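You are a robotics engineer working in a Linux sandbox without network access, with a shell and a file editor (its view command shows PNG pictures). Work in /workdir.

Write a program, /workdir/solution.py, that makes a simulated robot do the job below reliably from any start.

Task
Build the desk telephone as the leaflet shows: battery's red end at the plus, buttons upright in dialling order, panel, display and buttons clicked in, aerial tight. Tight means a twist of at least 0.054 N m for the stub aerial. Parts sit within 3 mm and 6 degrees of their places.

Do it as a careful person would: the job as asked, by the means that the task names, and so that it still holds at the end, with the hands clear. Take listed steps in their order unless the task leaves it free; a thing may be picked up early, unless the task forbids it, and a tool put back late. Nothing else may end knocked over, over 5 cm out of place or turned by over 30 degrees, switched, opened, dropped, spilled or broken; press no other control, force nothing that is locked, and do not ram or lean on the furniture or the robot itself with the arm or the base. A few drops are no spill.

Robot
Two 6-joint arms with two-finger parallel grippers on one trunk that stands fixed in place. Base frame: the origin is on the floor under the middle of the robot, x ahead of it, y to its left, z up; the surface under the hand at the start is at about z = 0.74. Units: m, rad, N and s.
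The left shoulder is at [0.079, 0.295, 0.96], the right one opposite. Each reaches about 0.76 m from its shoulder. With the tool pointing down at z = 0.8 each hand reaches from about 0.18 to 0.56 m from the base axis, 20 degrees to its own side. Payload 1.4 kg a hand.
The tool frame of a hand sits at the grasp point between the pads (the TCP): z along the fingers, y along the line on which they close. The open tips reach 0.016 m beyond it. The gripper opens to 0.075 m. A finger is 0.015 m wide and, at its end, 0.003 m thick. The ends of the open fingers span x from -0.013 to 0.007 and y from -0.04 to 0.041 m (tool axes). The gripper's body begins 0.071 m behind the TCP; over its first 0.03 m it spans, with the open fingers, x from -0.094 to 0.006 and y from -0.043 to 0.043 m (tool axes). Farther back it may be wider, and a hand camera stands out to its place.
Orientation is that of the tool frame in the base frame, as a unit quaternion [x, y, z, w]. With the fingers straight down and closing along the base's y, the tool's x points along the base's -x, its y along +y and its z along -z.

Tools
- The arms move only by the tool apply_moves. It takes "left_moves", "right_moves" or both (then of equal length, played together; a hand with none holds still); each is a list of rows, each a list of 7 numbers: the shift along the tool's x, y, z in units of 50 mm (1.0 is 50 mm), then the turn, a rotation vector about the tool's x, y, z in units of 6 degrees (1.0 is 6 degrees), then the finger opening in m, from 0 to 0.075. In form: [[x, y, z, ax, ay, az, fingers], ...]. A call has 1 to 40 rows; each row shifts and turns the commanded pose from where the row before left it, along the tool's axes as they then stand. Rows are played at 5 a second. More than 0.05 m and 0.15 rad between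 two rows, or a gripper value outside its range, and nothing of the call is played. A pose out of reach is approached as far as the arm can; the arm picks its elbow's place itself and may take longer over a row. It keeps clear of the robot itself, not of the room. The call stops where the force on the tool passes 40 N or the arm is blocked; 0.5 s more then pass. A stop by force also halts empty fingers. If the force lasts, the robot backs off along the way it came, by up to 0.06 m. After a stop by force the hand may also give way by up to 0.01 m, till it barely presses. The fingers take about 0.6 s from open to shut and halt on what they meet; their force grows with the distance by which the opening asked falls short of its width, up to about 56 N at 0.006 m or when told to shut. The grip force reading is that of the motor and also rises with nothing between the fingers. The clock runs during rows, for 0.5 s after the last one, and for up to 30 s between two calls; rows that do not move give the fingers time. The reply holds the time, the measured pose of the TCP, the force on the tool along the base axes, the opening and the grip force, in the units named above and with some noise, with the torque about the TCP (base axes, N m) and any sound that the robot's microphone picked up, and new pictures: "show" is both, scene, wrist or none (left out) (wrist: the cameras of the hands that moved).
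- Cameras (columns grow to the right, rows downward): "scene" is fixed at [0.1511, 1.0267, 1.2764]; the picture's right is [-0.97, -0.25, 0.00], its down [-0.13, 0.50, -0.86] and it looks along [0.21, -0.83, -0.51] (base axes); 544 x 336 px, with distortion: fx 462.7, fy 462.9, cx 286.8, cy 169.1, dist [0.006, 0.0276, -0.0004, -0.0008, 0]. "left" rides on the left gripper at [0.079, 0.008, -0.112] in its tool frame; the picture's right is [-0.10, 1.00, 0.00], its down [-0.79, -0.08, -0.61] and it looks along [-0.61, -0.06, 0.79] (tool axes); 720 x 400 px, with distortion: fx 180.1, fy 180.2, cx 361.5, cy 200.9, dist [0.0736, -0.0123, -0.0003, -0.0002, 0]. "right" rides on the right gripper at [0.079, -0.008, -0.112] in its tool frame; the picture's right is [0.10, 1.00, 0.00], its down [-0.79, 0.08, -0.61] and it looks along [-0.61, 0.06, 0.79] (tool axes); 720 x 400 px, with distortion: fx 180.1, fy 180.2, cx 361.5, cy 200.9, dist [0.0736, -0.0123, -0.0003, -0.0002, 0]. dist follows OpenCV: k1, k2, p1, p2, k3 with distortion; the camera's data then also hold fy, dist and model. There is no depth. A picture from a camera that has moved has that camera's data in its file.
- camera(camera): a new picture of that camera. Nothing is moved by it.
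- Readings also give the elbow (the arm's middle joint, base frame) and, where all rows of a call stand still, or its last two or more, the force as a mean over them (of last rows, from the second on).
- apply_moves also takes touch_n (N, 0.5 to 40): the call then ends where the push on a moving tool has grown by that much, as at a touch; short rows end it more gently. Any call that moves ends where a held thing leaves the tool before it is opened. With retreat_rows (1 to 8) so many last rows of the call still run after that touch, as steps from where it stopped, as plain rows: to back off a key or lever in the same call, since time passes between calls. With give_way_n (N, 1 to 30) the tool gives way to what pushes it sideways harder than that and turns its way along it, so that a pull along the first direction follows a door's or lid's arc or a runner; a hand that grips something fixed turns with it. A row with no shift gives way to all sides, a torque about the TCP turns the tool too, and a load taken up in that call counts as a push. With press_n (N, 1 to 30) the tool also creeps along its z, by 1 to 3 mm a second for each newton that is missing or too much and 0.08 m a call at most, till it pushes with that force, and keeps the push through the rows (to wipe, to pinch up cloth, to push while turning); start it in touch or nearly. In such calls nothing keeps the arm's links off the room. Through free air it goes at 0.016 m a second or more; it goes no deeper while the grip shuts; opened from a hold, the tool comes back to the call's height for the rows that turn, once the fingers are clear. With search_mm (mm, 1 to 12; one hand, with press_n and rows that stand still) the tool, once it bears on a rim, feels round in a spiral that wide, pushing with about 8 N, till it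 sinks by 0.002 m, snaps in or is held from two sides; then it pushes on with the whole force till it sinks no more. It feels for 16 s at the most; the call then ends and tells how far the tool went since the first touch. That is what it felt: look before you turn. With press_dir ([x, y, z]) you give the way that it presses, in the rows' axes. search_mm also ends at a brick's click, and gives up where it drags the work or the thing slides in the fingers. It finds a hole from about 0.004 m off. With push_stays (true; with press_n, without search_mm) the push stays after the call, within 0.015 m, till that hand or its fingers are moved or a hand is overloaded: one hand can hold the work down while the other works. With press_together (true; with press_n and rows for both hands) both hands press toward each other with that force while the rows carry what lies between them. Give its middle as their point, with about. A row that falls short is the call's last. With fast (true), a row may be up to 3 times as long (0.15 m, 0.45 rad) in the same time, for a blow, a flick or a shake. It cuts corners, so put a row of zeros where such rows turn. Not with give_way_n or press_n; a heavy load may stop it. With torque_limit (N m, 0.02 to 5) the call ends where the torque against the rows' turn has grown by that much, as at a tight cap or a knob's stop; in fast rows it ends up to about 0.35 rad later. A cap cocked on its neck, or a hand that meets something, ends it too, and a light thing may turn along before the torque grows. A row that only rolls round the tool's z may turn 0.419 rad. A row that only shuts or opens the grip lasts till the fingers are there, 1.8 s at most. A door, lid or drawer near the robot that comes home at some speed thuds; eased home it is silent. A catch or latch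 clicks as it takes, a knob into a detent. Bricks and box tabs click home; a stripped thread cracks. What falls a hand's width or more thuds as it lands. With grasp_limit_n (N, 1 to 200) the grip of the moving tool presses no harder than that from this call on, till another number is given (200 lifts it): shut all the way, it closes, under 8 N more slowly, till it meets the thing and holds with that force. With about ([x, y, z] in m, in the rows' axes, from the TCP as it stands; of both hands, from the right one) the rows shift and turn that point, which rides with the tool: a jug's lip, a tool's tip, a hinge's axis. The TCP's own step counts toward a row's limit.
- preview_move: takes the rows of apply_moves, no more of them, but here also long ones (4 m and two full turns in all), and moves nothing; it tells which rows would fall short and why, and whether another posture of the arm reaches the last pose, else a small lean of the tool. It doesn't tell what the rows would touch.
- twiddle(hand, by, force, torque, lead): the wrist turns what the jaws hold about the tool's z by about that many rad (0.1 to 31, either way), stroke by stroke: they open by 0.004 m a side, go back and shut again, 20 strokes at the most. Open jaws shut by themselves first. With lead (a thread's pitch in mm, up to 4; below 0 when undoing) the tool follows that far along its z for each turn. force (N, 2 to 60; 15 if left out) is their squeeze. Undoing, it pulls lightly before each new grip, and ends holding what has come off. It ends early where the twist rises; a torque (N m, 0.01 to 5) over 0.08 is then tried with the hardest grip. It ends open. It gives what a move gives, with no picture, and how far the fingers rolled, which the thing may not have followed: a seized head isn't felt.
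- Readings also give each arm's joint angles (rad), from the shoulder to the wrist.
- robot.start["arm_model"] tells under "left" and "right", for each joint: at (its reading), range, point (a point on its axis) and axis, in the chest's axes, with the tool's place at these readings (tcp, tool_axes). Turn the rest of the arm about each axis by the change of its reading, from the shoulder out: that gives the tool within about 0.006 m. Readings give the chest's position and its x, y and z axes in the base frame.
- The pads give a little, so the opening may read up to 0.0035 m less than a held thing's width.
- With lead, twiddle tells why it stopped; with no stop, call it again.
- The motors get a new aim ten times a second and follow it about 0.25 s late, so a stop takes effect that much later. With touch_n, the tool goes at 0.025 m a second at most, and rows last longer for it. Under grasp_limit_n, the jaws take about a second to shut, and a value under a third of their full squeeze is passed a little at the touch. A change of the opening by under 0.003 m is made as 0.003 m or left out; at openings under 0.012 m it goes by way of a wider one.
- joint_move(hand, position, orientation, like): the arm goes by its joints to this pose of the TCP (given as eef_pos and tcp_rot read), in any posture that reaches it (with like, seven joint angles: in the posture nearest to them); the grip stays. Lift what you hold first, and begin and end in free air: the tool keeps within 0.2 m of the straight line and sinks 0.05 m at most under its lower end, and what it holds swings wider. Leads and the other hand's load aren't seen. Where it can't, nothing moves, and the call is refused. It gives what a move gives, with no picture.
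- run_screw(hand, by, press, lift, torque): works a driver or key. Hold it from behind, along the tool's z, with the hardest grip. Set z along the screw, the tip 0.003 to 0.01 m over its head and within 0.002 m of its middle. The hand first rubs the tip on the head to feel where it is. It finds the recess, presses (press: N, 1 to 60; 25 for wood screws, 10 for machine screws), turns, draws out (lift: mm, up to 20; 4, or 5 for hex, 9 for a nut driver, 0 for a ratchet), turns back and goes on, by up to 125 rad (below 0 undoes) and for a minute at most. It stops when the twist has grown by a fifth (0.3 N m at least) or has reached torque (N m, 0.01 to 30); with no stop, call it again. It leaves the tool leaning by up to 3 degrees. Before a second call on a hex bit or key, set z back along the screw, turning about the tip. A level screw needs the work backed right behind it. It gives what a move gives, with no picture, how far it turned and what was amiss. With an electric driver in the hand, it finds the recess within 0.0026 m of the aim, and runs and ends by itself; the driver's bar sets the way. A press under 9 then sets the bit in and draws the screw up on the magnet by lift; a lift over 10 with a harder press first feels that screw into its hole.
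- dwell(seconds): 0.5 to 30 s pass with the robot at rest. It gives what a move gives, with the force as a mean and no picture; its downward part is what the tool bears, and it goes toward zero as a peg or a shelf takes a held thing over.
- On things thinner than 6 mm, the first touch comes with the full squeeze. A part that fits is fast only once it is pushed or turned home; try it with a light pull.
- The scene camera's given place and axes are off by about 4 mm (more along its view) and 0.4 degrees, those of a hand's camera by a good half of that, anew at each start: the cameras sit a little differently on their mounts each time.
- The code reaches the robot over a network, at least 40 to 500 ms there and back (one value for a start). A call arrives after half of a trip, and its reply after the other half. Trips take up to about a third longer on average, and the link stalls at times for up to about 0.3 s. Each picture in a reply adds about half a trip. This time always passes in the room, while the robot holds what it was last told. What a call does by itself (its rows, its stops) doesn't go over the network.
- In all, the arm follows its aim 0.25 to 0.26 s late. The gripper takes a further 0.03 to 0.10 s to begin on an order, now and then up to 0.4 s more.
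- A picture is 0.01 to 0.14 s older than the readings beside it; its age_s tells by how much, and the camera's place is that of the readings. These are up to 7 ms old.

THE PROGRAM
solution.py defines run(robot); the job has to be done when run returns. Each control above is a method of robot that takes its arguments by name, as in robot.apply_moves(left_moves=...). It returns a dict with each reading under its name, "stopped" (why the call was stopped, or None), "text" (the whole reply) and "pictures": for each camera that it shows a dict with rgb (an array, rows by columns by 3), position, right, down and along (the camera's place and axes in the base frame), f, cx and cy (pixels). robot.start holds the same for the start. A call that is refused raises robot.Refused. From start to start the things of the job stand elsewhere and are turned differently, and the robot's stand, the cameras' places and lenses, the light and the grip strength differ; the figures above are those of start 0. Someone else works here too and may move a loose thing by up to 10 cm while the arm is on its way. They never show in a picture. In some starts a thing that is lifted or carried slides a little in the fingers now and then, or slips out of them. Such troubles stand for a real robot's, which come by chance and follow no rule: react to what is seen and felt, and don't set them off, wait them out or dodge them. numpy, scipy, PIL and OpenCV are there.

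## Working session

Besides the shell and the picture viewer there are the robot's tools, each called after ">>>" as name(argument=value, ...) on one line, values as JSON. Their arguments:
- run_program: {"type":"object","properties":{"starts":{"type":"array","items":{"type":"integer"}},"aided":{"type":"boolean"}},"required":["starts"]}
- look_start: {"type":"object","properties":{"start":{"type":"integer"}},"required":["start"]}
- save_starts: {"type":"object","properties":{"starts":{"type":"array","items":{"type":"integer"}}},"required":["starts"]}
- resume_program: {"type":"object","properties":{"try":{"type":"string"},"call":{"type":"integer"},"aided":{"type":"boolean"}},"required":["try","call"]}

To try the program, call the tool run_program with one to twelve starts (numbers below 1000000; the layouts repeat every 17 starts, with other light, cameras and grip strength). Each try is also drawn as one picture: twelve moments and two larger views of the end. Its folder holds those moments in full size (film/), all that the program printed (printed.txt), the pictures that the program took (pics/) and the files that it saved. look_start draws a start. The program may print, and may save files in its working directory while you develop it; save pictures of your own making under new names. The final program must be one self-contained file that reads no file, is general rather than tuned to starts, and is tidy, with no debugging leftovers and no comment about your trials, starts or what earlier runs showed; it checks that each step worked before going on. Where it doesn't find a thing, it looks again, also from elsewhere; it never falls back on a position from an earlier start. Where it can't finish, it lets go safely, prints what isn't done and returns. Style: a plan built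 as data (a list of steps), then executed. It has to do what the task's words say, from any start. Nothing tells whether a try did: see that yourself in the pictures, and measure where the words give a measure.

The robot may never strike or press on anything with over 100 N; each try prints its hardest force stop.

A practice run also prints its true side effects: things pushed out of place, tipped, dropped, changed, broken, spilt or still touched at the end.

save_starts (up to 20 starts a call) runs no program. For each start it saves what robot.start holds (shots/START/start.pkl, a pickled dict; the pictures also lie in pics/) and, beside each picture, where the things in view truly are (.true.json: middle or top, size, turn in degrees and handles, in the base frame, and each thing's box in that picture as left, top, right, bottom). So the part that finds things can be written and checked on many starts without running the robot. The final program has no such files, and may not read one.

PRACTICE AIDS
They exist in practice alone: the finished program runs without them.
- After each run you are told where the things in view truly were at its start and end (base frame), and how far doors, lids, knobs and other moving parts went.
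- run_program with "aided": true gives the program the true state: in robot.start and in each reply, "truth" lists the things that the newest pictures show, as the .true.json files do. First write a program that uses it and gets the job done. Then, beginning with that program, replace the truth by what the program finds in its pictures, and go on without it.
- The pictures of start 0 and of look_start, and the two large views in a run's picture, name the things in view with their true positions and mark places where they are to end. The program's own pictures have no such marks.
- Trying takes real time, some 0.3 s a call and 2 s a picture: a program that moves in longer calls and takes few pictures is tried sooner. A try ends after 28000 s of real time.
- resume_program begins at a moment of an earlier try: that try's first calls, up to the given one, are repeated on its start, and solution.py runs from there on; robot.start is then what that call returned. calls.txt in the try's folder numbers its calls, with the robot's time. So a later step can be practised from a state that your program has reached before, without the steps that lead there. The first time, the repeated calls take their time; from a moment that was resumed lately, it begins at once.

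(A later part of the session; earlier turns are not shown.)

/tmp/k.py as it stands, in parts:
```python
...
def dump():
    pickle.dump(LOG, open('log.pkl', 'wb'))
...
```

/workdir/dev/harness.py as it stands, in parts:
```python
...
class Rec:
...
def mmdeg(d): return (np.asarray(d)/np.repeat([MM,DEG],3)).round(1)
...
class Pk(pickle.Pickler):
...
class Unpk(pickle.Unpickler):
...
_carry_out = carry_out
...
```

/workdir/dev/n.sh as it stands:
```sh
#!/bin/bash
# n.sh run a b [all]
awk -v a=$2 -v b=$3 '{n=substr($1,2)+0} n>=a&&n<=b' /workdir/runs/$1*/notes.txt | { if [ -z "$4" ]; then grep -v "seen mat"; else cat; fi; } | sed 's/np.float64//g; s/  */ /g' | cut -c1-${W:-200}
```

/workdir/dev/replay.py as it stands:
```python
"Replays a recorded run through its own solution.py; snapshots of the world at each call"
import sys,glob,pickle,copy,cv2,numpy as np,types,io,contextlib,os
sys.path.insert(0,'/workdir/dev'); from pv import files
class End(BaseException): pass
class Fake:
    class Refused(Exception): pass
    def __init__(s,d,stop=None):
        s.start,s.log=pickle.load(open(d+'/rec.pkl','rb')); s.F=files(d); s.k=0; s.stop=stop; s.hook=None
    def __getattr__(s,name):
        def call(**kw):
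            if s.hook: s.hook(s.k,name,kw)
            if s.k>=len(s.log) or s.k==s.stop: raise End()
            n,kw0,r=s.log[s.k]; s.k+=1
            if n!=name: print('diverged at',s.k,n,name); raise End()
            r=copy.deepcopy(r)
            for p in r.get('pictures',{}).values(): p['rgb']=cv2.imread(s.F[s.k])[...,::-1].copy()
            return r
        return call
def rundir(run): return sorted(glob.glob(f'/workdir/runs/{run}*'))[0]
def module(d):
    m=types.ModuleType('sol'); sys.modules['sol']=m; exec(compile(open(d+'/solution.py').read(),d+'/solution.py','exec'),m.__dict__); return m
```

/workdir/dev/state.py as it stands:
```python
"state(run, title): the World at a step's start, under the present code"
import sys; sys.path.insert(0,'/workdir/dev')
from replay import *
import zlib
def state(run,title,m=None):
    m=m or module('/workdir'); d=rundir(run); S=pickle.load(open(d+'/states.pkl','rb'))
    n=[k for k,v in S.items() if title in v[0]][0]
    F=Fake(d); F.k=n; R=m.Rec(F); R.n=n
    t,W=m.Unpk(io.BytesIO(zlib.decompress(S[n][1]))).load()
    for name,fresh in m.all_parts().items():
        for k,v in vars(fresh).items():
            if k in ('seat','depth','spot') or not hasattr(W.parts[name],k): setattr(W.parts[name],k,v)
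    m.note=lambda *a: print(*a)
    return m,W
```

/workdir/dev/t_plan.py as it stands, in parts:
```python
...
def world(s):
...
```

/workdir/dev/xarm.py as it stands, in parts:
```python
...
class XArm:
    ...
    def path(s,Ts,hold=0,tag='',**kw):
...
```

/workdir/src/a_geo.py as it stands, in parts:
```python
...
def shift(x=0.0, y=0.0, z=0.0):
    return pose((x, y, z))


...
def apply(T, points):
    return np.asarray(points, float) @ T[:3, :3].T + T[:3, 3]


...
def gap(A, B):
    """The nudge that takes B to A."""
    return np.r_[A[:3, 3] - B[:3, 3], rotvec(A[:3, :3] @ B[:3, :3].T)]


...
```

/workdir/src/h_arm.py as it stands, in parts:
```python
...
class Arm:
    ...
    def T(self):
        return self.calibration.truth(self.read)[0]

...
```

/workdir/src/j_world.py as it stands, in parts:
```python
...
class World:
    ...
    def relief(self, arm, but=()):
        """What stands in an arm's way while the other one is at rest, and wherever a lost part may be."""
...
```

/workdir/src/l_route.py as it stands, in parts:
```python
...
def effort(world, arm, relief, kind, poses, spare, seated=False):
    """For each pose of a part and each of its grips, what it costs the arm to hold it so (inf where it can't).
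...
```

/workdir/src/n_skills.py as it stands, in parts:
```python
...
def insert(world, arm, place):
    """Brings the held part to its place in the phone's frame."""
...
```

>>> run_program(starts=[19,22,25,28,31,33], aided=true)

```text
start 19: the program ran to its end; ended at 1983 s after 954 calls; force stops 0; side effects: none; picture: runs/043_start19/film.png
truly, at the start (base frame, m): telephone base middle [0.465, -0.02, 0.758], turned -90.0 degrees; phone cell pack middle [0.364, 0.308, 0.752], turned -77.0 degrees; round loudspeaker middle [0.325, 0.38, 0.753], turned -3.0 degrees; main circuit board middle [0.598, -0.225, 0.759], turned -90.0 degrees; cordless handset middle [0.505, 0.387, 0.764], turned 72.0 degrees; keypad panel middle [0.465, 0.18, 0.758], turned -90.0 degrees; display unit middle [0.445, -0.392, 0.755], turned -179.0 degrees; number one button middle [0.332, -0.33, 0.753], turned 50.0 degrees; number two button middle [0.478, -0.233, 0.753], turned 171.0 degrees; number three button middle [0.373, -0.252, 0.753], turned 176.0 degrees; number four button middle [0.448, -0.318, 0.753], turned -178.0 degrees; number five button middle [0.41, -0.232, 0.754], turned -97.0 degrees; number six button middle [0.5, -0.155, 0.753], turned 7.0 degrees; call button middle [0.393, -0.161, 0.753], turned 106.0 degrees; number seven button middle [0.462, -0.284, 0.754], turned -96.0 degrees; number eight button middle [0.317, -0.157, 0.753], turned 28.0 degrees
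truly, at the end (base frame, m): telephone base middle [0.411, -0.045, 0.758], turned -173.0 degrees; cordless handset middle [0.477, -0.037, 0.78], turned 7.0 degrees; keypad panel middle [0.383, -0.048, 0.778], turned -173.0 degrees; display unit middle [0.404, -0.106, 0.789], turned -173.0 degrees; number one button middle [0.434, -0.056, 0.781], turned -172.0 degrees; number two button middle [0.402, -0.06, 0.781], turned -173.0 degrees; number three button middle [0.37, -0.064, 0.781], turned -173.0 degrees; number four button middle [0.431, -0.029, 0.781], turned -173.0 degrees; number five button middle [0.399, -0.033, 0.781], turned -173.0 degrees; number six button middle [0.367, -0.037, 0.781], turned -173.0 degrees; call button middle [0.339, -0.068, 0.781], turned -174.0 degrees; number seven button middle [0.427, -0.003, 0.781], turned -173.0 degrees; number eight button middle [0.396, -0.006, 0.781], turned -173.0 degrees; number nine button middle [0.364, -0.01, 0.781], turned -174.0 degrees; star button middle [0.424, 0.024, 0.781], turned -173.0 degrees; number zero button middle [0.392, 0.02, 0.781], turned -173.0 degrees
Trouble on the way to set the base in place: the base is not where it was.
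Looking for the base.
Trouble on the way to fit the panel: dropped for a test.
Looking for the panel.
Trouble on the way to fit button 4: dropped for a test.
Looking for the button 4.
Trouble on the way to fit button 4: the right arm was held up: stopped in row 21 (right hand): the held thing left the tool; the commanded pose is now the measured one.
Looking for the button 4.
Trouble on the way to fit button 8: dropped for a test.
Looking for the button 8.
Trouble on the way to fit button *: dropped for a test.
Looking for the button *.
Trouble on the way to stand the aerial on its stud: dropped for a test.
Looking for the aerial.
The telephone is built.
calls 954 cpu 242 MB 851

start 22: the program ran to its end; ended at 2074 s after 1050 calls; force stops 0; side effects: none; picture: runs/043_start22/film.png
truly, at the start (base frame, m): telephone base middle [0.49, 0.085, 0.758], turned -2.0 degrees; phone cell pack middle [0.379, 0.391, 0.752], turned -25.0 degrees; round loudspeaker middle [0.328, 0.477, 0.753], turned -16.0 degrees; main circuit board middle [0.545, -0.139, 0.759], turned -90.0 degrees; cordless handset middle [0.265, 0.356, 0.764], turned -175.0 degrees; keypad panel middle [0.411, 0.266, 0.758], turned -90.0 degrees; display unit middle [0.351, -0.322, 0.755], turned -18.0 degrees; number one button middle [0.305, -0.25, 0.754], turned -94.0 degrees; number two button middle [0.409, -0.146, 0.754], turned -86.0 degrees; number three button middle [0.314, -0.176, 0.753], turned 26.0 degrees; number four button middle [0.452, -0.227, 0.753], turned 120.0 degrees; number five button middle [0.379, -0.148, 0.753], turned 103.0 degrees; number six button middle [0.472, -0.077, 0.753], turned 111.0 degrees; call button middle [0.385, -0.057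, 0.753], turned 37.0 degrees; number seven button middle [0.409, -0.198, 0.754], turned -96.0 degrees; number eight button middle [0.253, -0.055, 0.753], turned -89.0 degrees
truly, at the end (base frame, m): telephone base middle [0.353, 0.06, 0.758], turned -89.0 degrees; cordless handset middle [0.351, 0.126, 0.78], turned 91.0 degrees; keypad panel middle [0.353, 0.031, 0.778], turned -89.0 degrees; display unit middle [0.413, 0.046, 0.789], turned -89.0 degrees; number one button middle [0.366, 0.081, 0.781], turned -89.0 degrees; number two button middle [0.367, 0.049, 0.781], turned -90.0 degrees; number three button middle [0.368, 0.017, 0.781], turned -89.0 degrees; number four button middle [0.339, 0.08, 0.781], turned -89.0 degrees; number five button middle [0.34, 0.048, 0.781], turned -88.0 degrees; number six button middle [0.341, 0.016, 0.781], turned -89.0 degrees; call button middle [0.368, -0.015, 0.781], turned -89.0 degrees; number seven button middle [0.312, 0.08, 0.781], turned -89.0 degrees; number eight button middle [0.313, 0.048, 0.781], turned -89.0 degrees; number nine button middle [0.314, 0.016, 0.781], turned -89.0 degrees; star button middle [0.285, 0.079, 0.781], turned -89.0 degrees; number zero button middle [0.286, 0.047, 0.781], turned -88.0 degrees
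Trouble on the way to fit the speaker: dropped for a test.
Looking for the speaker.
Trouble on the way to fit the battery: dropped for a test.
Looking for the battery.
Trouble on the way to fit the board: dropped for a test.
Looking for the board.
Trouble on the way to fit the display: dropped for a test.
Looking for the display.
Trouble on the way to fit button 6: dropped for a test.
Looking for the button 6.
Trouble on the way to stand the aerial on its stud: dropped for a test.
Looking for the aerial.
The telephone is built.
calls 1050 cpu 259 MB 974

start 25: the program ran to its end; ended at 2374 s after 1158 calls; force stops 1, the hardest at 40 N; side effects: none; picture: runs/043_start25/film.png
truly, at the start (base frame, m): telephone base middle [0.44, -0.032, 0.758], turned -176.0 degrees; phone cell pack middle [0.395, 0.295, 0.752], turned -51.0 degrees; round loudspeaker middle [0.495, 0.417, 0.751], turned 0.0 degrees; main circuit board middle [0.648, -0.225, 0.759], turned -90.0 degrees; cordless handset middle [0.515, 0.298, 0.764], turned -90.0 degrees; keypad panel middle [0.515, 0.18, 0.758], turned -90.0 degrees; display unit middle [0.625, -0.35, 0.755], turned -75.0 degrees; number one button middle [0.408, -0.336, 0.754], turned -94.0 degrees; number two button middle [0.512, -0.232, 0.754], turned -86.0 degrees; number three button middle [0.424, -0.22, 0.753], turned -33.0 degrees; number four button middle [0.546, -0.328, 0.753], turned 2.0 degrees; number five button middle [0.46, -0.232, 0.754], turned -97.0 degrees; number six button middle [0.589, -0.149, 0.753], turned -163.0 degrees; call button middle [0.46, -0.18, 0.754], turned -87.0 degrees; number seven button middle [0.5, -0.28, 0.753], turned 111.0 degrees; number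 eight button middle [0.362, -0.177, 0.753], turned -82.0 degrees
truly, at the end (base frame, m): telephone base middle [0.432, -0.031, 0.758], turned -178.0 degrees; cordless handset middle [0.498, -0.029, 0.78], turned -178.0 degrees; keypad panel middle [0.403, -0.032, 0.778], turned -178.0 degrees; display unit middle [0.419, -0.092, 0.789], turned -178.0 degrees; number one button middle [0.454, -0.044, 0.781], turned -179.0 degrees; number two button middle [0.422, -0.046, 0.781], turned -178.0 degrees; number three button middle [0.39, -0.047, 0.781], turned -178.0 degrees; number four button middle [0.453, -0.017, 0.781], turned -178.0 degrees; number five button middle [0.421, -0.019, 0.781], turned -178.0 degrees; number six button middle [0.389, -0.02, 0.781], turned -178.0 degrees; call button middle [0.358, -0.048, 0.781], turned -178.0 degrees; number seven button middle [0.452, 0.01, 0.781], turned -178.0 degrees; number eight button middle [0.42, 0.008, 0.781], turned -178.0 degrees; number nine button middle [0.388, 0.007, 0.781], turned -179.0 degrees; star button middle [0.451, 0.037, 0.781], turned -178.0 degrees; number zero button middle [0.419, 0.035, 0.781], turned -178.0 degrees
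Trouble on the way to fit the speaker: dropped for a test.
Looking for the speaker.
Trouble on the way to fit the battery: dropped for a test.
Looking for the battery.
Trouble on the way to fit the battery: the fingers missed the battery.
Trouble on the way to fit the battery: the fingers missed the battery.
Trouble on the way to fit the battery: the fingers missed the battery.
Trouble on the way to fit the battery: the left arm was held up: stopped in row 1 (left hand): the force on the tool passed its limit at 40 N (the readings are from after the stop); the commanded pose is now the measured one.
Trouble on the way to fit the battery: the fingers missed the battery.
Trouble on the way to fit the display: no hand can get at the display.
Trouble on the way to fit the display: no hand can get at the display.
Trouble on the way to fit the display: no hand can get at the display.
Looking for the display.
Trouble on the way to fit the display: dropped for a test.
Looking for the display.
Trouble on the way to fit button 4: dropped for a test.
Looking for the button 4.
Trouble on the way to fit button 7: dropped for a test.
Looking for the button 7.
Trouble on the way to fit button 8: dropped for a test.
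Looking for the button 8.
Trouble on the way to fit button *: dropped for a test.
Looking for the button *.
Trouble on the way to fit button *: no hand can get at the button *.
Trouble on the way to fit button *: no hand can get at the button *.
Trouble on the way to lay the handset in its cradle: dropped for a test.
Looking for the handset.
Trouble on the way to lay the handset in its cradle: the right hand came down on something.
Trouble on the way to lay the handset in its cradle: the right hand came down on something.
Trouble on the way to lay the handset in its cradle: the right hand came down on something.
Trouble on the way to lay the handset in its cradle: the right hand came down on something.
Trouble on the way to lay the handset in its cradle: the right hand came down on something.
The telephone is built.
calls 1158 cpu 286 MB 973

start 28: the program ran to its end; ended at 1992 s after 983 calls; force stops 0; side effects: none; picture: runs/043_start28/film.png
truly, at the start (base frame, m): telephone base middle [0.415, 0.03, 0.758], turned -90.0 degrees; phone cell pack middle [0.382, 0.407, 0.752], turned -17.0 degrees; round loudspeaker middle [0.275, 0.406, 0.753], turned -179.0 degrees; main circuit board middle [0.548, -0.175, 0.759], turned -90.0 degrees; cordless handset middle [0.509, 0.404, 0.764], turned 8.0 degrees; keypad panel middle [0.373, 0.236, 0.758], turned -93.0 degrees; display unit middle [0.519, -0.308, 0.755], turned -144.0 degrees; number one button middle [0.308, -0.286, 0.754], turned -94.0 degrees; number two button middle [0.432, -0.178, 0.753], turned -5.0 degrees; number three button middle [0.29, -0.184, 0.753], turned 8.0 degrees; number four button middle [0.412, -0.286, 0.754], turned -89.0 degrees; number five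 button middle [0.36, -0.182, 0.754], turned -97.0 degrees; number six button middle [0.49, -0.157, 0.753], turned -173.0 degrees; call button middle [0.354, -0.105, 0.753], turned -111.0 degrees; number seven button middle [0.396, -0.213, 0.753], turned 159.0 degrees; number eight button middle [0.262, -0.103, 0.753], turned 153.0 degrees
truly, at the end (base frame, m): telephone base middle [0.376, 0.029, 0.758], turned -119.0 degrees; cordless handset middle [0.408, 0.088, 0.78], turned -119.0 degrees; keypad panel middle [0.362, 0.004, 0.778], turned -119.0 degrees; display unit middle [0.422, -0.013, 0.789], turned -119.0 degrees; number one button middle [0.399, 0.041, 0.781], turned -119.0 degrees; number two button middle [0.383, 0.013, 0.781], turned -119.0 degrees; number three button middle [0.368, -0.015, 0.781], turned -119.0 degrees; number four button middle [0.375, 0.054, 0.781], turned -119.0 degrees; number five button middle [0.36, 0.026, 0.781], turned -119.0 degrees; number six button middle [0.344, -0.002, 0.781], turned -118.0 degrees; call button middle [0.353, -0.043, 0.781], turned -119.0 degrees; number seven button middle [0.351, 0.067, 0.781], turned -118.0 degrees; number eight button middle [0.336, 0.039, 0.781], turned -119.0 degrees; number nine button middle [0.32, 0.011, 0.781], turned -119.0 degrees; star button middle [0.327, 0.08, 0.781], turned -119.0 degrees; number zero button middle [0.312, 0.052, 0.781], turned -119.0 degrees
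Trouble on the way to set the base in place: dropped for a test.
Looking for the base.
Trouble on the way to fit the battery: dropped for a test.
Looking for the battery.
Trouble on the way to fit button 7: dropped for a test.
Looking for the button 7.
Looking for the button 7.
Trouble on the way to fit button 7: the button 7 sits badly in the fingers.
Trouble on the way to fit button 7: the button 7 sits badly in the fingers.
The telephone is built.
calls 983 cpu 247 MB 888

start 31: the program ran to its end; ended at 1826 s after 920 calls; force stops 0; side effects: none; picture: runs/043_start31/film.png
truly, at the start (base frame, m): telephone base middle [0.415, -0.02, 0.758], turned -90.0 degrees; phone cell pack middle [0.262, 0.241, 0.752], turned 52.0 degrees; round loudspeaker middle [0.262, 0.149, 0.753], turned 30.0 degrees; main circuit board middle [0.548, -0.225, 0.759], turned -90.0 degrees; cordless handset middle [0.415, 0.298, 0.764], turned -90.0 degrees; keypad panel middle [0.415, 0.18, 0.758], turned -90.0 degrees; display unit middle [0.4, -0.428, 0.755], turned 118.0 degrees; number one button middle [0.308, -0.336, 0.754], turned -94.0 degrees; number two button middle [0.412, -0.232, 0.754], turned -86.0 degrees; number three button middle [0.308, -0.232, 0.754], turned -91.0 degrees; number four button middle [0.407, -0.352, 0.753], turned 25.0 degrees; number five button middle [0.342, -0.221, 0.753], turned 27.0 degrees; number six button middle [0.458, -0.149, 0.753], turned -53.0 degrees; call button middle [0.341, -0.175, 0.753], turned 89.0 degrees; number seven button middle [0.441, -0.268, 0.753], turned 139.0 degrees; number eight button middle [0.303, -0.142, 0.753], turned -112.0 degrees
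truly, at the end (base frame, m): telephone base middle [0.393, -0.032, 0.758], turned -142.0 degrees; cordless handset middle [0.446, 0.009, 0.78], turned -142.0 degrees; keypad panel middle [0.37, -0.049, 0.778], turned -142.0 degrees; display unit middle [0.418, -0.088, 0.789], turned -142.0 degrees; number one button middle [0.418, -0.03, 0.781], turned -143.0 degrees; number two button middle [0.393, -0.05, 0.781], turned -143.0 degrees; number three button middle [0.367, -0.069, 0.781], turned -143.0 degrees; number four button middle [0.402, -0.009, 0.781], turned -142.0 degrees; number five button middle [0.376, -0.028, 0.781], turned -143.0 degrees; number six button middle [0.351, -0.048, 0.781], turned -142.0 degrees; call button middle [0.342, -0.089, 0.781], turned -143.0 degrees; number seven button middle [0.385, 0.013, 0.781], turned -142.0 degrees; number eight button middle [0.36, -0.007, 0.781], turned -142.0 degrees; number nine button middle [0.334, -0.026, 0.781], turned -142.0 degrees; star button middle [0.369, 0.034, 0.781], turned -143.0 degrees; number zero button middle [0.343, 0.015, 0.781], turned -143.0 degrees
Trouble on the way to set the base in place: dropped for a test.
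Looking for the base.
Trouble on the way to fit the battery: dropped for a test.
Looking for the battery.
Trouble on the way to fit the board: dropped for a test.
Looking for the board.
Trouble on the way to fit the panel: dropped for a test.
Looking for the panel.
Trouble on the way to fit button call: dropped for a test.
Looking for the button call.
Trouble on the way to fit button 6: dropped for a test.
Looking for the button 6.
Trouble on the way to stand the aerial on its stud: dropped for a test.
Looking for the aerial.
The telephone is built.
calls 920 cpu 225 MB 850

start 33: the program ran to its end; ended at 1785 s after 888 calls; force stops 0; side effects: none; picture: runs/043_start33/film.png
truly, at the start (base frame, m): telephone base middle [0.577, -0.048, 0.758], turned 94.0 degrees; phone cell pack middle [0.563, 0.42, 0.75], turned -3.0 degrees; round loudspeaker middle [0.395, 0.308, 0.753], turned -19.0 degrees; main circuit board middle [0.648, -0.225, 0.759], turned -90.0 degrees; cordless handset middle [0.515, 0.298, 0.764], turned -90.0 degrees; keypad panel middle [0.515, 0.18, 0.758], turned -90.0 degrees; display unit middle [0.624, -0.439, 0.755], turned 141.0 degrees; number one button middle [0.408, -0.336, 0.754], turned -94.0 degrees; number two button middle [0.549, -0.234, 0.753], turned 129.0 degrees; number three button middle [0.379, -0.243, 0.753], turned -11.0 degrees; number four button middle [0.546, -0.319, 0.753], turned 165.0 degrees; number five button middle [0.46, -0.232, 0.754], turned -97.0 degrees; number six button middle [0.564, -0.194, 0.753], turned -79.0 degrees; call button middle [0.46, -0.18, 0.754], turned -87.0 degrees; number seven button middle [0.488, -0.294, 0.753], turned -86.0 degrees; number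 eight button middle [0.376, -0.096, 0.753], turned 140.0 degrees
truly, at the end (base frame, m): telephone base middle [0.474, -0.009, 0.758], turned 163.0 degrees; cordless handset middle [0.515, 0.298, 0.764], turned -90.0 degrees; keypad panel middle [0.446, 0.0, 0.778], turned 163.0 degrees; display unit middle [0.442, -0.062, 0.789], turned 164.0 degrees; number one button middle [0.49, -0.028, 0.781], turned 163.0 degrees; number two button middle [0.459, -0.019, 0.781], turned 164.0 degrees; number three button middle [0.428, -0.01, 0.781], turned 163.0 degrees; number four button middle [0.497, -0.002, 0.781], turned 163.0 degrees; number five button middle [0.467, 0.007, 0.781], turned 163.0 degrees; number six button middle [0.436, 0.016, 0.781], turned 163.0 degrees; call button middle [0.398, -0.001, 0.781], turned 163.0 degrees; number seven button middle [0.505, 0.024, 0.781], turned 163.0 degrees; number eight button middle [0.475, 0.033, 0.781], turned 164.0 degrees; number nine button middle [0.444, 0.042, 0.781], turned 163.0 degrees; star button middle [0.513, 0.049, 0.781], turned 163.0 degrees; number zero button middle [0.482, 0.059, 0.781], turned 164.0 degrees
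Trouble on the way to set the base in place: dropped for a test.
Looking for the base.
Trouble on the way to fit the speaker: dropped for a test.
Looking for the speaker.
Trouble on the way to fit the panel: dropped for a test.
Looking for the panel.
Trouble on the way to fit the display: dropped for a test.
Looking for the display.
Trouble on the way to fit button 4: dropped for a test.
Looking for the button 4.
Trouble on the way to fit button 7: dropped for a test.
Looking for the button 7.
Trouble on the way to fit button 8: dropped for a test.
Looking for the button 8.
Trouble on the way to fit button #: dropped for a test.
Looking for the button #.
Trouble on the way to fit button #: no hand can get at the button #.
Trouble on the way to fit button #: no hand can get at the button #.
Trouble on the way to fit button #: no hand can get at the button #.
Trouble on the way to fit button #: no hand can get at the button #.
Trouble on the way to fit button #: no hand can get at the button #.
Trouble on the way to fit button #: no hand can get at the button #.
Trouble on the way to fit button #: no hand can get at the button #.
Trouble on the way to fit button #: no hand can get at the button #.
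Not done: fit button #; stand the aerial on its stud; screw the aerial tight; lay the handset in its cradle; take the hands clear
calls 888 cpu 311 MB 1446
```

```bash
cd /workdir; a=$(grep "SLIPPED button #" runs/043_start33/notes.txt | sed 's/#//; s/ .*//'); W=150 dev/n.sh 043_start33 $((a-3)) 2000 | head -40; echo; a=$(grep "SLIPPED battery" runs/043_start25/notes.txt | sed 's/#//; s/ .*//');  W=150 dev/n.sh 043_start25 $a $((a+75)) | head -60; echo; a=$(grep "SLIPPED handset" runs/043_start25/notes.txt | sed 's/#//; s/ .*//');  W=150 dev/n.sh 043_start25 $a $((a+100)) | head -50
```

```text
#871 SLIPPED button # [0.46 0.04 0.83] 0.0 
#871 TROUBLE fit button # dropped for a test
#879 Finder 0.16/0.34 0.15/0.31 0.15/0.32 0.14/0.29
#879 HeapFinder 0.59/0.47 0.51/0.41 0.35/0.64 0.34/0.00
#879 found button # [0.49 0.05 0.79] True
#882 study button # [0. 0.] 1 seen
#884 study button # [12. 0.] 1 seen
#884 TROUBLE fit button # no hand can get at the button #
#886 TROUBLE fit button # no hand can get at the button #
#886 TROUBLE fit button # no hand can get at the button #
#886 TROUBLE fit button # no hand can get at the button #
#886 TROUBLE fit button # no hand can get at the button #
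#886 TROUBLE fit button # no hand can get at the button #
#886 TROUBLE fit button # no hand can get at the button #
#886 TROUBLE fit button # no hand can get at the button #
#886 STEP take the hands clear

#85 SLIPPED battery [0.44 0.02 0.8 ] 0.0 
#85 TROUBLE fit the battery dropped for a test
#93 Finder 
#93 HeapFinder 0.56/0.71
#93 found battery [0.44 0.02 0.76] True
#93 hop battery 0.23 None [0 0]
#96 take battery right lean 8 sup 0.76 [ 1.1 1.8 -0.2 -0.6 -0.2 1.4]
#99 TROUBLE fit the battery the fingers missed the battery
#103 check battery 0.68 [-1.87 -2.19 -0.65]
#103 hop battery 0.21 None [0 0]
#106 take battery left lean 9 sup 0.80 [ 2.6 -0. -0.1 0.6 1. 0.7]
#109 TROUBLE fit the battery the fingers missed the battery
#113 check battery 0.78 [-2.43 -0.33 0.96]
#113 hop battery 0.09 None [0 0]
#115 take battery left lean 9 sup 0.81 [ 1.7 -0.1 -0.2 0.3 1.3 0.7]
#120 TROUBLE fit the battery the fingers missed the battery
#124 check battery 0.79 [-1.9 -0.32 0.27]
#124 hop battery 0.09 None [0 0]
#126 take battery left lean 10 sup 0.69 [ 0.6 -0.1 0. 0.6 -0.7 0.4]
#129 SHORT [ 1. 1.3 -4.2 0.2 -0.1 0.7] stops so far: 1, the hardest at 40 N | stopped in row 1 (left hand): the force on the tool passed its limit at 
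#129 TROUBLE fit the battery the left arm was held up: stopped in row 1 (left hand): the force on the tool passed its limit at 40 N (the readings are 
#133 check battery 0.80 [-0.65 2.06 0.13]
#133 hop battery 0.09 None [0 0]
#135 take battery left lean 10 sup 0.79 [ 1.9 -1.6 -0.2 -0.2 1.7 1.7]
#141 TROUBLE fit the battery the fingers missed the battery
#145 check battery 0.75 [-1.78 -0.24 0.79]
#145 hop battery 0.06 None [0 0]
#147 take battery left lean 1 sup 0.62 [-0.2 1.9 -0.1 -0.3 0.2 -0.6]
#153 grip [-1. 0.4 0.4 0.2 0.2 0. ] w 30.9 sup 0.48 [-0.1 0.8 0.1 -0.1 0.1 0.4] sz 0.37
#156 held 0.43 -> 0.62 [ 0.2 -0.7 0.3 0.1 0.6 -0.4] 0.18
#156 sight off [ 1.9 1.1 22. 0.4 -0.7 -0.3] push -0.13
#158 held 0.43 -> 0.44 [-0.3 0.1 0.3 -0. -0.5 -0. ] 0.00
#158 sight off [-2. 1.8 9.6 0.2 0.5 -0.1] push 0.41
#159 settled in 1 [-0.1 0.2 -0.1 0.1 0.4 -0.1]
#160 kin [-0.5 -0.3 -1. 0.1 0.4 -0.3] stops so far: 1, the hardest at 40 N

#1060 SLIPPED handset [ 0.51 -0.02 0.81] 0.0 stops so far: 1, the hardest at 40 N
#1060 TROUBLE lay the handset in its cradle dropped for a test
#1069 Finder 
#1069 HeapFinder 0.63/0.58 0.25/0.05 0.24/0.05 0.23/0.04
#1069 found handset [ 0.51 -0.02 0.78] True
#1071 take handset right lean 9 sup 0.65 [ 0.1 1.2 -0.2 -0.1 -0. -0.2]
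#1074 TROUBLE lay the handset in its cradle the right hand came down on something
#1079 check handset 0.67 [ 0.33 -0.86 -0.87]
#1081 take handset right lean 20 sup 0.83 [ 0.1 1.3 -0.1 0.2 -0.1 0.2]
#1085 TROUBLE lay the handset in its cradle the right hand came down on something
#1090 check handset 0.81 [-0.28 0.3 0.18]
#1092 take handset right lean 21 sup 0.82 [-0.1 0.5 -0.1 0.1 -0.1 0.1]
#1096 TROUBLE lay the handset in its cradle the right hand came down on something
#1101 check handset 0.51 [-0.01 0.24 -0.03]
#1103 take handset right lean 9 sup 0.69 [-0.3 0.3 -0.3 -0.1 -0. -0.1]
#1106 TROUBLE lay the handset in its cradle the right hand came down on something
#1111 check handset 0.71 [ 0.9 -1.91 -0.17]
#1113 take handset right lean 20 sup 0.79 [-0. 1.1 0.3 0.4 -0. 0.2]
#1116 TROUBLE lay the handset in its cradle the right hand came down on something
#1121 check handset 0.75 [-0.1 -0.39 0.87]
#1121 hop handset 1.43 None [0 0]
#1123 take handset right lean 1 sup 0.54 [-0.4 0.2 -0.4 -0.2 -0. -0.2]
#1124 SHORT [ 4.1 -2.3 -13.6 -0.8 0.3 -2.7] stops so far: 1, the hardest at 40 N
#1127 SHORT [-3.6 2.8 -3.8 -0.8 -0.2 -2.1] stops so far: 1, the hardest at 40 N
#1129 SHORT [ 2.5 2. -11.4 -0.2 -0.9 -1.2] stops so far: 1, the hardest at 40 N
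#1132 grip [ 1.4 -0. 2.1 0.3 0.3 1.1] w 37.6 sup 0.60 [ 0.5 -0.4 0.6 0. 0.3 1.1] sz 0.26
#1135 held 0.57 -> 0.61 [ 0.2 -0.1 0.2 0.1 0.8 0.2] 0.03
#1135 sight off [ 3.9 0.3 22.4 0.1 -0.8 0. ] push -1.05
#1137 held 0.48 -> 0.58 [ 0.8 -0.1 -0.6 -0. 2.5 0.2] 0.20
#1137 sight off [-1.3 -2.6 13.2 -0.6 0.4 0. ] push 0.19
#1141 settled in 4 [ 0.2 -0.6 0.9 -0.5 0.3 0.1]
#1142 kin [ 0.1 -0.7 3.3 -0.6 0.4 0.1] stops so far: 1, the hardest at 40 N
#1143 press 2.7 [-2.58, -1.53, 1.07] [505.5 -0.4 794.6] stops so far: 1, the hardest at 40 N
#1144 press 5.0 [2.79, -0.8, 6.13] [504.8 0.4 793.5] stops so far: 1, the hardest at 40 N
#1145 press 6.5 [-5.94, -5.24, 4.54] [504.9 0.5 793.1] stops so far: 1, the hardest at 40 N
#1146 press 8.0 [3.79, -1.19, 9.55] [504.8 0.4 792.5] stops so far: 1, the hardest at 40 N
#1147 held 0.58 -> 0.60 [ 0.1 0. 0.3 0.1 0.4 -0.2] 0.01
#1147 sight off [ 0.2 0.5 -0.2 0.3 0.7 -0.1] push 9.16
#1152 done handset 0.64 [ 3.7 3.1 -2.9 -0.8 0.9 -0.3] 6.1 []
#1154 done handset 0.63 [-1. -1.2 0.9 0.4 1.1 0.2] 1.8 []
#1154 STEP take the hands clear
```

```bash
cd /workdir/dev; python pv.py 043_start33 2 1.2 0,0,720,400 882 884; cp /tmp/a.png /tmp/b.png; python pv.py 043_start25 3 1.6 180,60,360,300 96 115 135 1071 1081 1123
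```

```text
(no output)
```

View /tmp/b.png

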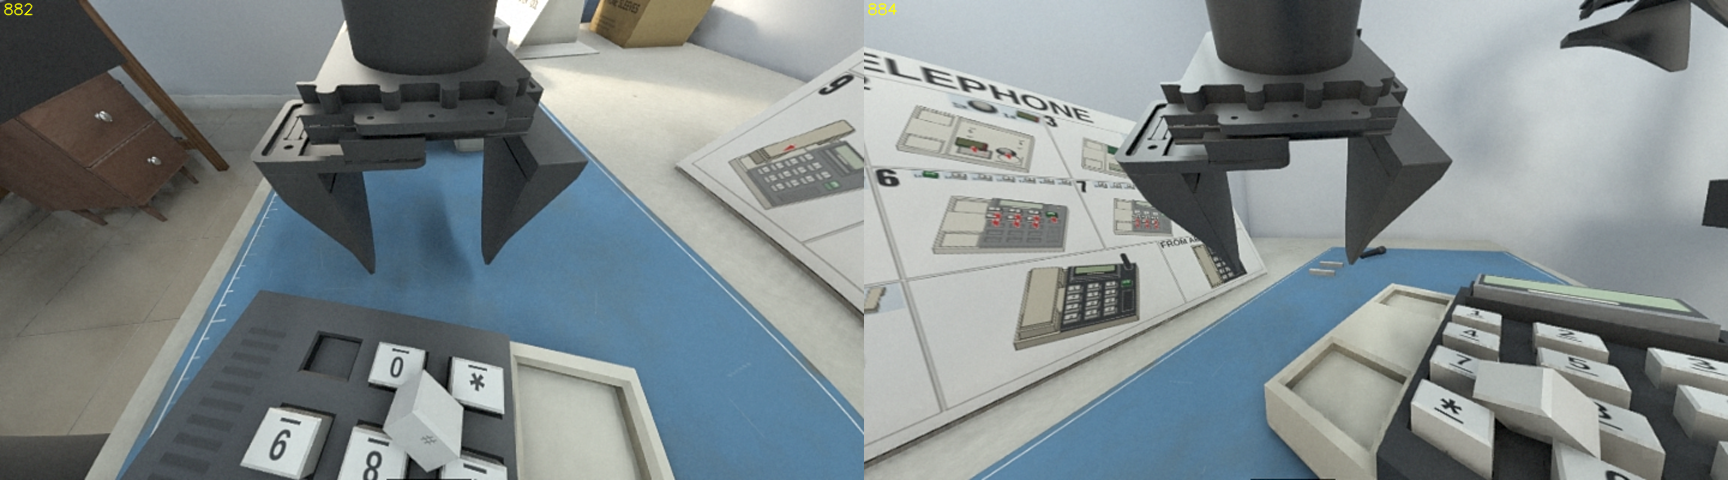

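View /tmp/a.png

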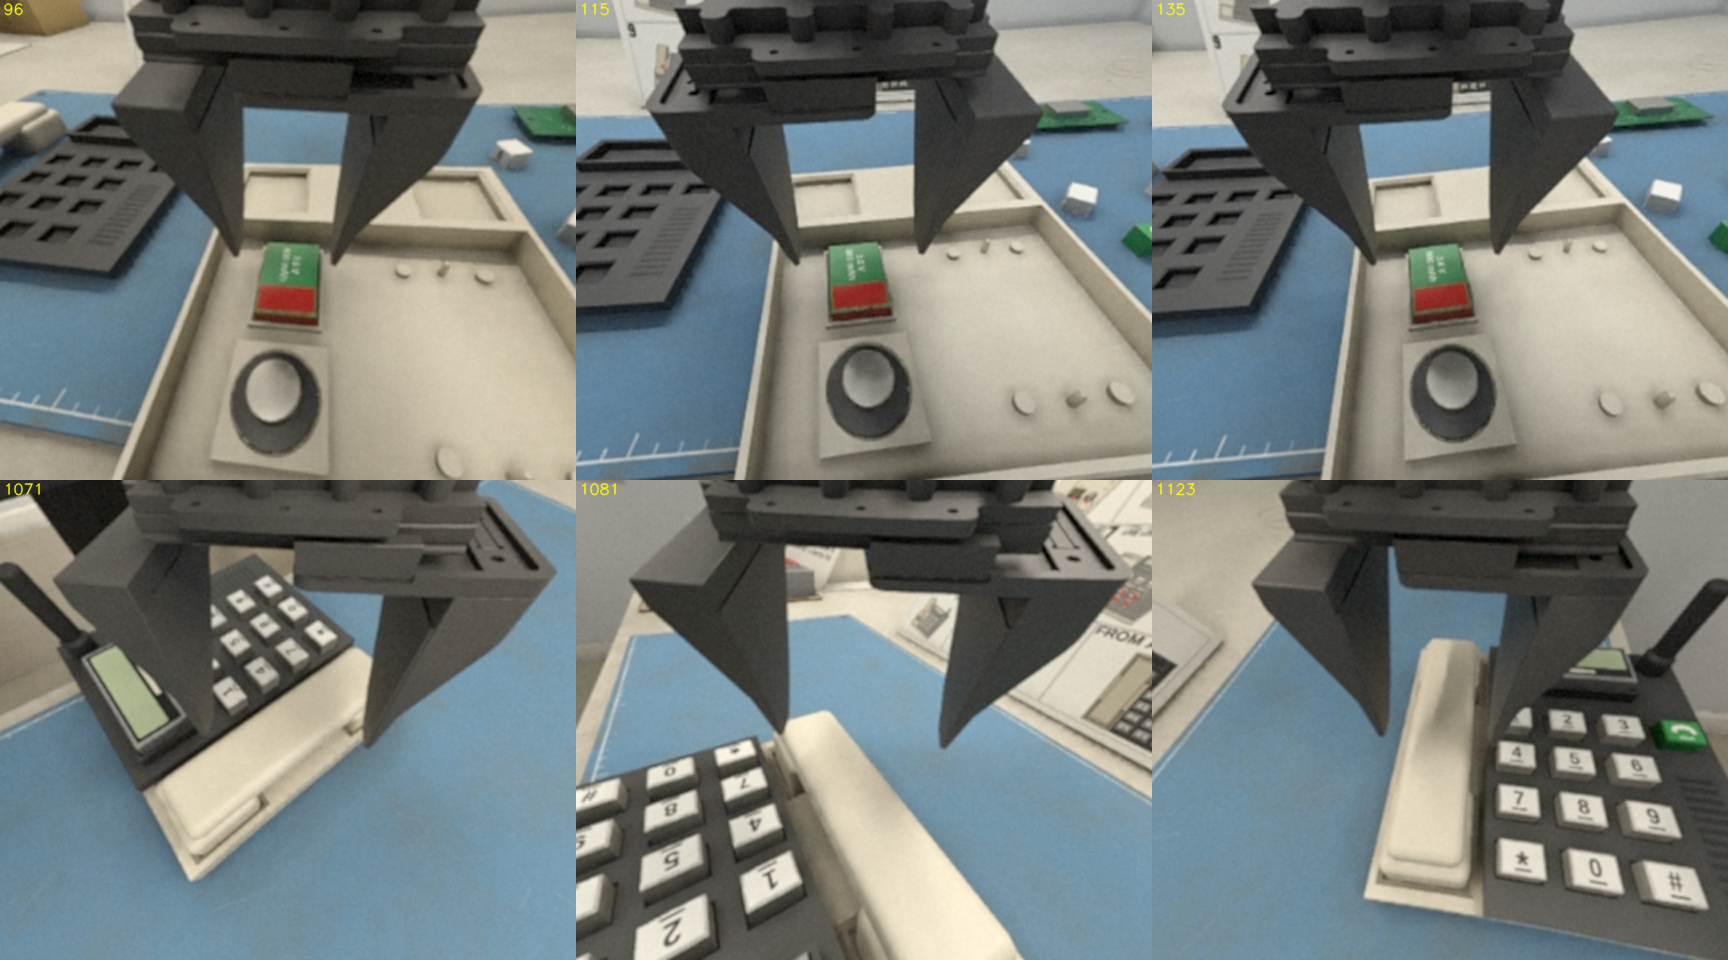

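```bash
cd /workdir; export OMP_NUM_THREADS=1 OPENBLAS_NUM_THREADS=1; cat > /tmp/w1.py <<'E'
import sys; sys.path.insert(0,'/workdir/dev')
from state import *
run,title,stop,out=sys.argv[1:5]
d=rundir(run); m,W=state(run,title,module(d)); m.note=lambda *a:None
class Stop(BaseException): pass
fh=m.first_hop
def hop(world,part,*a,**k):
    if world.robot.n>=int(stop):
        f=io.BytesIO(); m.Pk(f).dump((title,world)); open(out,'wb').write(f.getvalue()); print('saved at',world.robot.n); raise Stop
    return fh(world,part,*a,**k)
m.first_hop=hop
for p in W.parts.values(): pass
try: m._carry_out(W,[s for s in m.PLAN if title in s.title][0])
except Stop: pass
E
python /tmp/w1.py 043_start33 'button #' 880 /tmp/w33.pkl; python /tmp/w1.py 043_start25 'battery' 90 /tmp/w25b.pkl;  python /tmp/w1.py 043_start25 'handset' 1065 /tmp/w25h.pkl; grep -n "SLIPPED button \*\|TROUBLE fit button \*\|TROUBLE fit the display\|SLIPPED display\|STEP fit the display" runs/043_start25/notes.txt | cut -c1-150
cat > /tmp/w2.py <<'E'
import sys; sys.path.insert(0,'/workdir/dev')
from replay import *
m=module('/workdir'); m.note=lambda *a:None
class R: start=None; Refused=Exception
m.Rec(R)
def load(f): return m.Unpk(open(f,'rb')).load()[1]
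if __name__=='__main__':
  for f,name in (('/tmp/w33.pkl','button #'),('/tmp/w25b.pkl','battery'),('/tmp/w25h.pkl','handset')):
    W=load(f); p=W.parts[name]; print(name,p.T[2].round(3),m.mmdeg(m.gap(p.T,W.phone.T@p.seat)),m.apply(p.T,p.shape.hull)[:,2].max())
    for daring in (0,2):
        W.daring=daring
        for rise in (0,2,4,6,8):
            print(daring,rise,[np.isfinite(m.effort(W,a,W.relief(a,but=[p]),p.kind,m.shift(z=rise/1000)@p.T@p.kind.twins,.012)).sum() for a in W.arms.values()])
E
python /tmp/w2.py
```

```text
Trouble on the way to fit button #: dropped for a test.
Looking for the button #.
saved at 884
Trouble on the way to fit the battery: dropped for a test.
Looking for the battery.
saved at 93
Trouble on the way to lay the handset in its cradle: dropped for a test.
Looking for the handset.
saved at 1069
266:#254 STEP fit the display
267:#254 TROUBLE fit the display no hand can get at the display
268:#256 TROUBLE fit the display no hand can get at the display
269:#256 TROUBLE fit the display no hand can get at the display
293:#301 SLIPPED display [ 0.48 -0.18  0.81] 0.0 stops so far: 1, the hardest at 40 N
294:#301 TROUBLE fit the display dropped for a test
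678:#820 SLIPPED button * [ 0.52 -0.09  0.84] 0.0 stops so far: 1, the hardest at 40 N
679:#820 TROUBLE fit button * dropped for a test
688:#828 TROUBLE fit button * no hand can get at the button *
689:#830 TROUBLE fit button * no hand can get at the button *
button # [ 0.45 -0.51 -0.73  0.8 ] [ 45.4 -24.8  28.1 133.2 -60.5 -43.3] 0.8086616546018861
0 0 [np.int64(0), np.int64(0)]
0 2 [np.int64(0), np.int64(0)]
0 4 [np.int64(0), np.int64(0)]
0 6 [np.int64(0), np.int64(0)]
0 8 [np.int64(0), np.int64(0)]
2 0 [np.int64(0), np.int64(0)]
2 2 [np.int64(0), np.int64(0)]
2 4 [np.int64(0), np.int64(0)]
2 6 [np.int64(0), np.int64(0)]
2 8 [np.int64(0), np.int64(0)]
battery [ 0.04 -0.06  1.    0.75] [ 0.5 -0.5 -2.   3.   2.5 -0.2] 0.7627896846313433
0 0 [np.int64(2), np.int64(2)]
0 2 [np.int64(4), np.int64(4)]
0 4 [np.int64(4), np.int64(4)]
0 6 [np.int64(4), np.int64(4)]
0 8 [np.int64(4), np.int64(4)]
2 0 [np.int64(4), np.int64(4)]
2 2 [np.int64(4), np.int64(4)]
2 4 [np.int64(4), np.int64(4)]
2 6 [np.int64(4), np.int64(4)]
2 8 [np.int64(4), np.int64(4)]
handset [0.01 0.01 1.   0.76] [   0.4   -0.6    0.5    0.8    0.4 -179.9] 0.7992644014104421
0 0 [np.int64(0), np.int64(0)]
0 2 [np.int64(0), np.int64(0)]
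0 4 [np.int64(14), np.int64(32)]
0 6 [np.int64(22), np.int64(56)]
0 8 [np.int64(22), np.int64(58)]
2 0 [np.int64(0), np.int64(4)]
2 2 [np.int64(26), np.int64(66)]
2 4 [np.int64(28), np.int64(68)]
2 6 [np.int64(30), np.int64(76)]
2 8 [np.int64(34), np.int64(78)]
```

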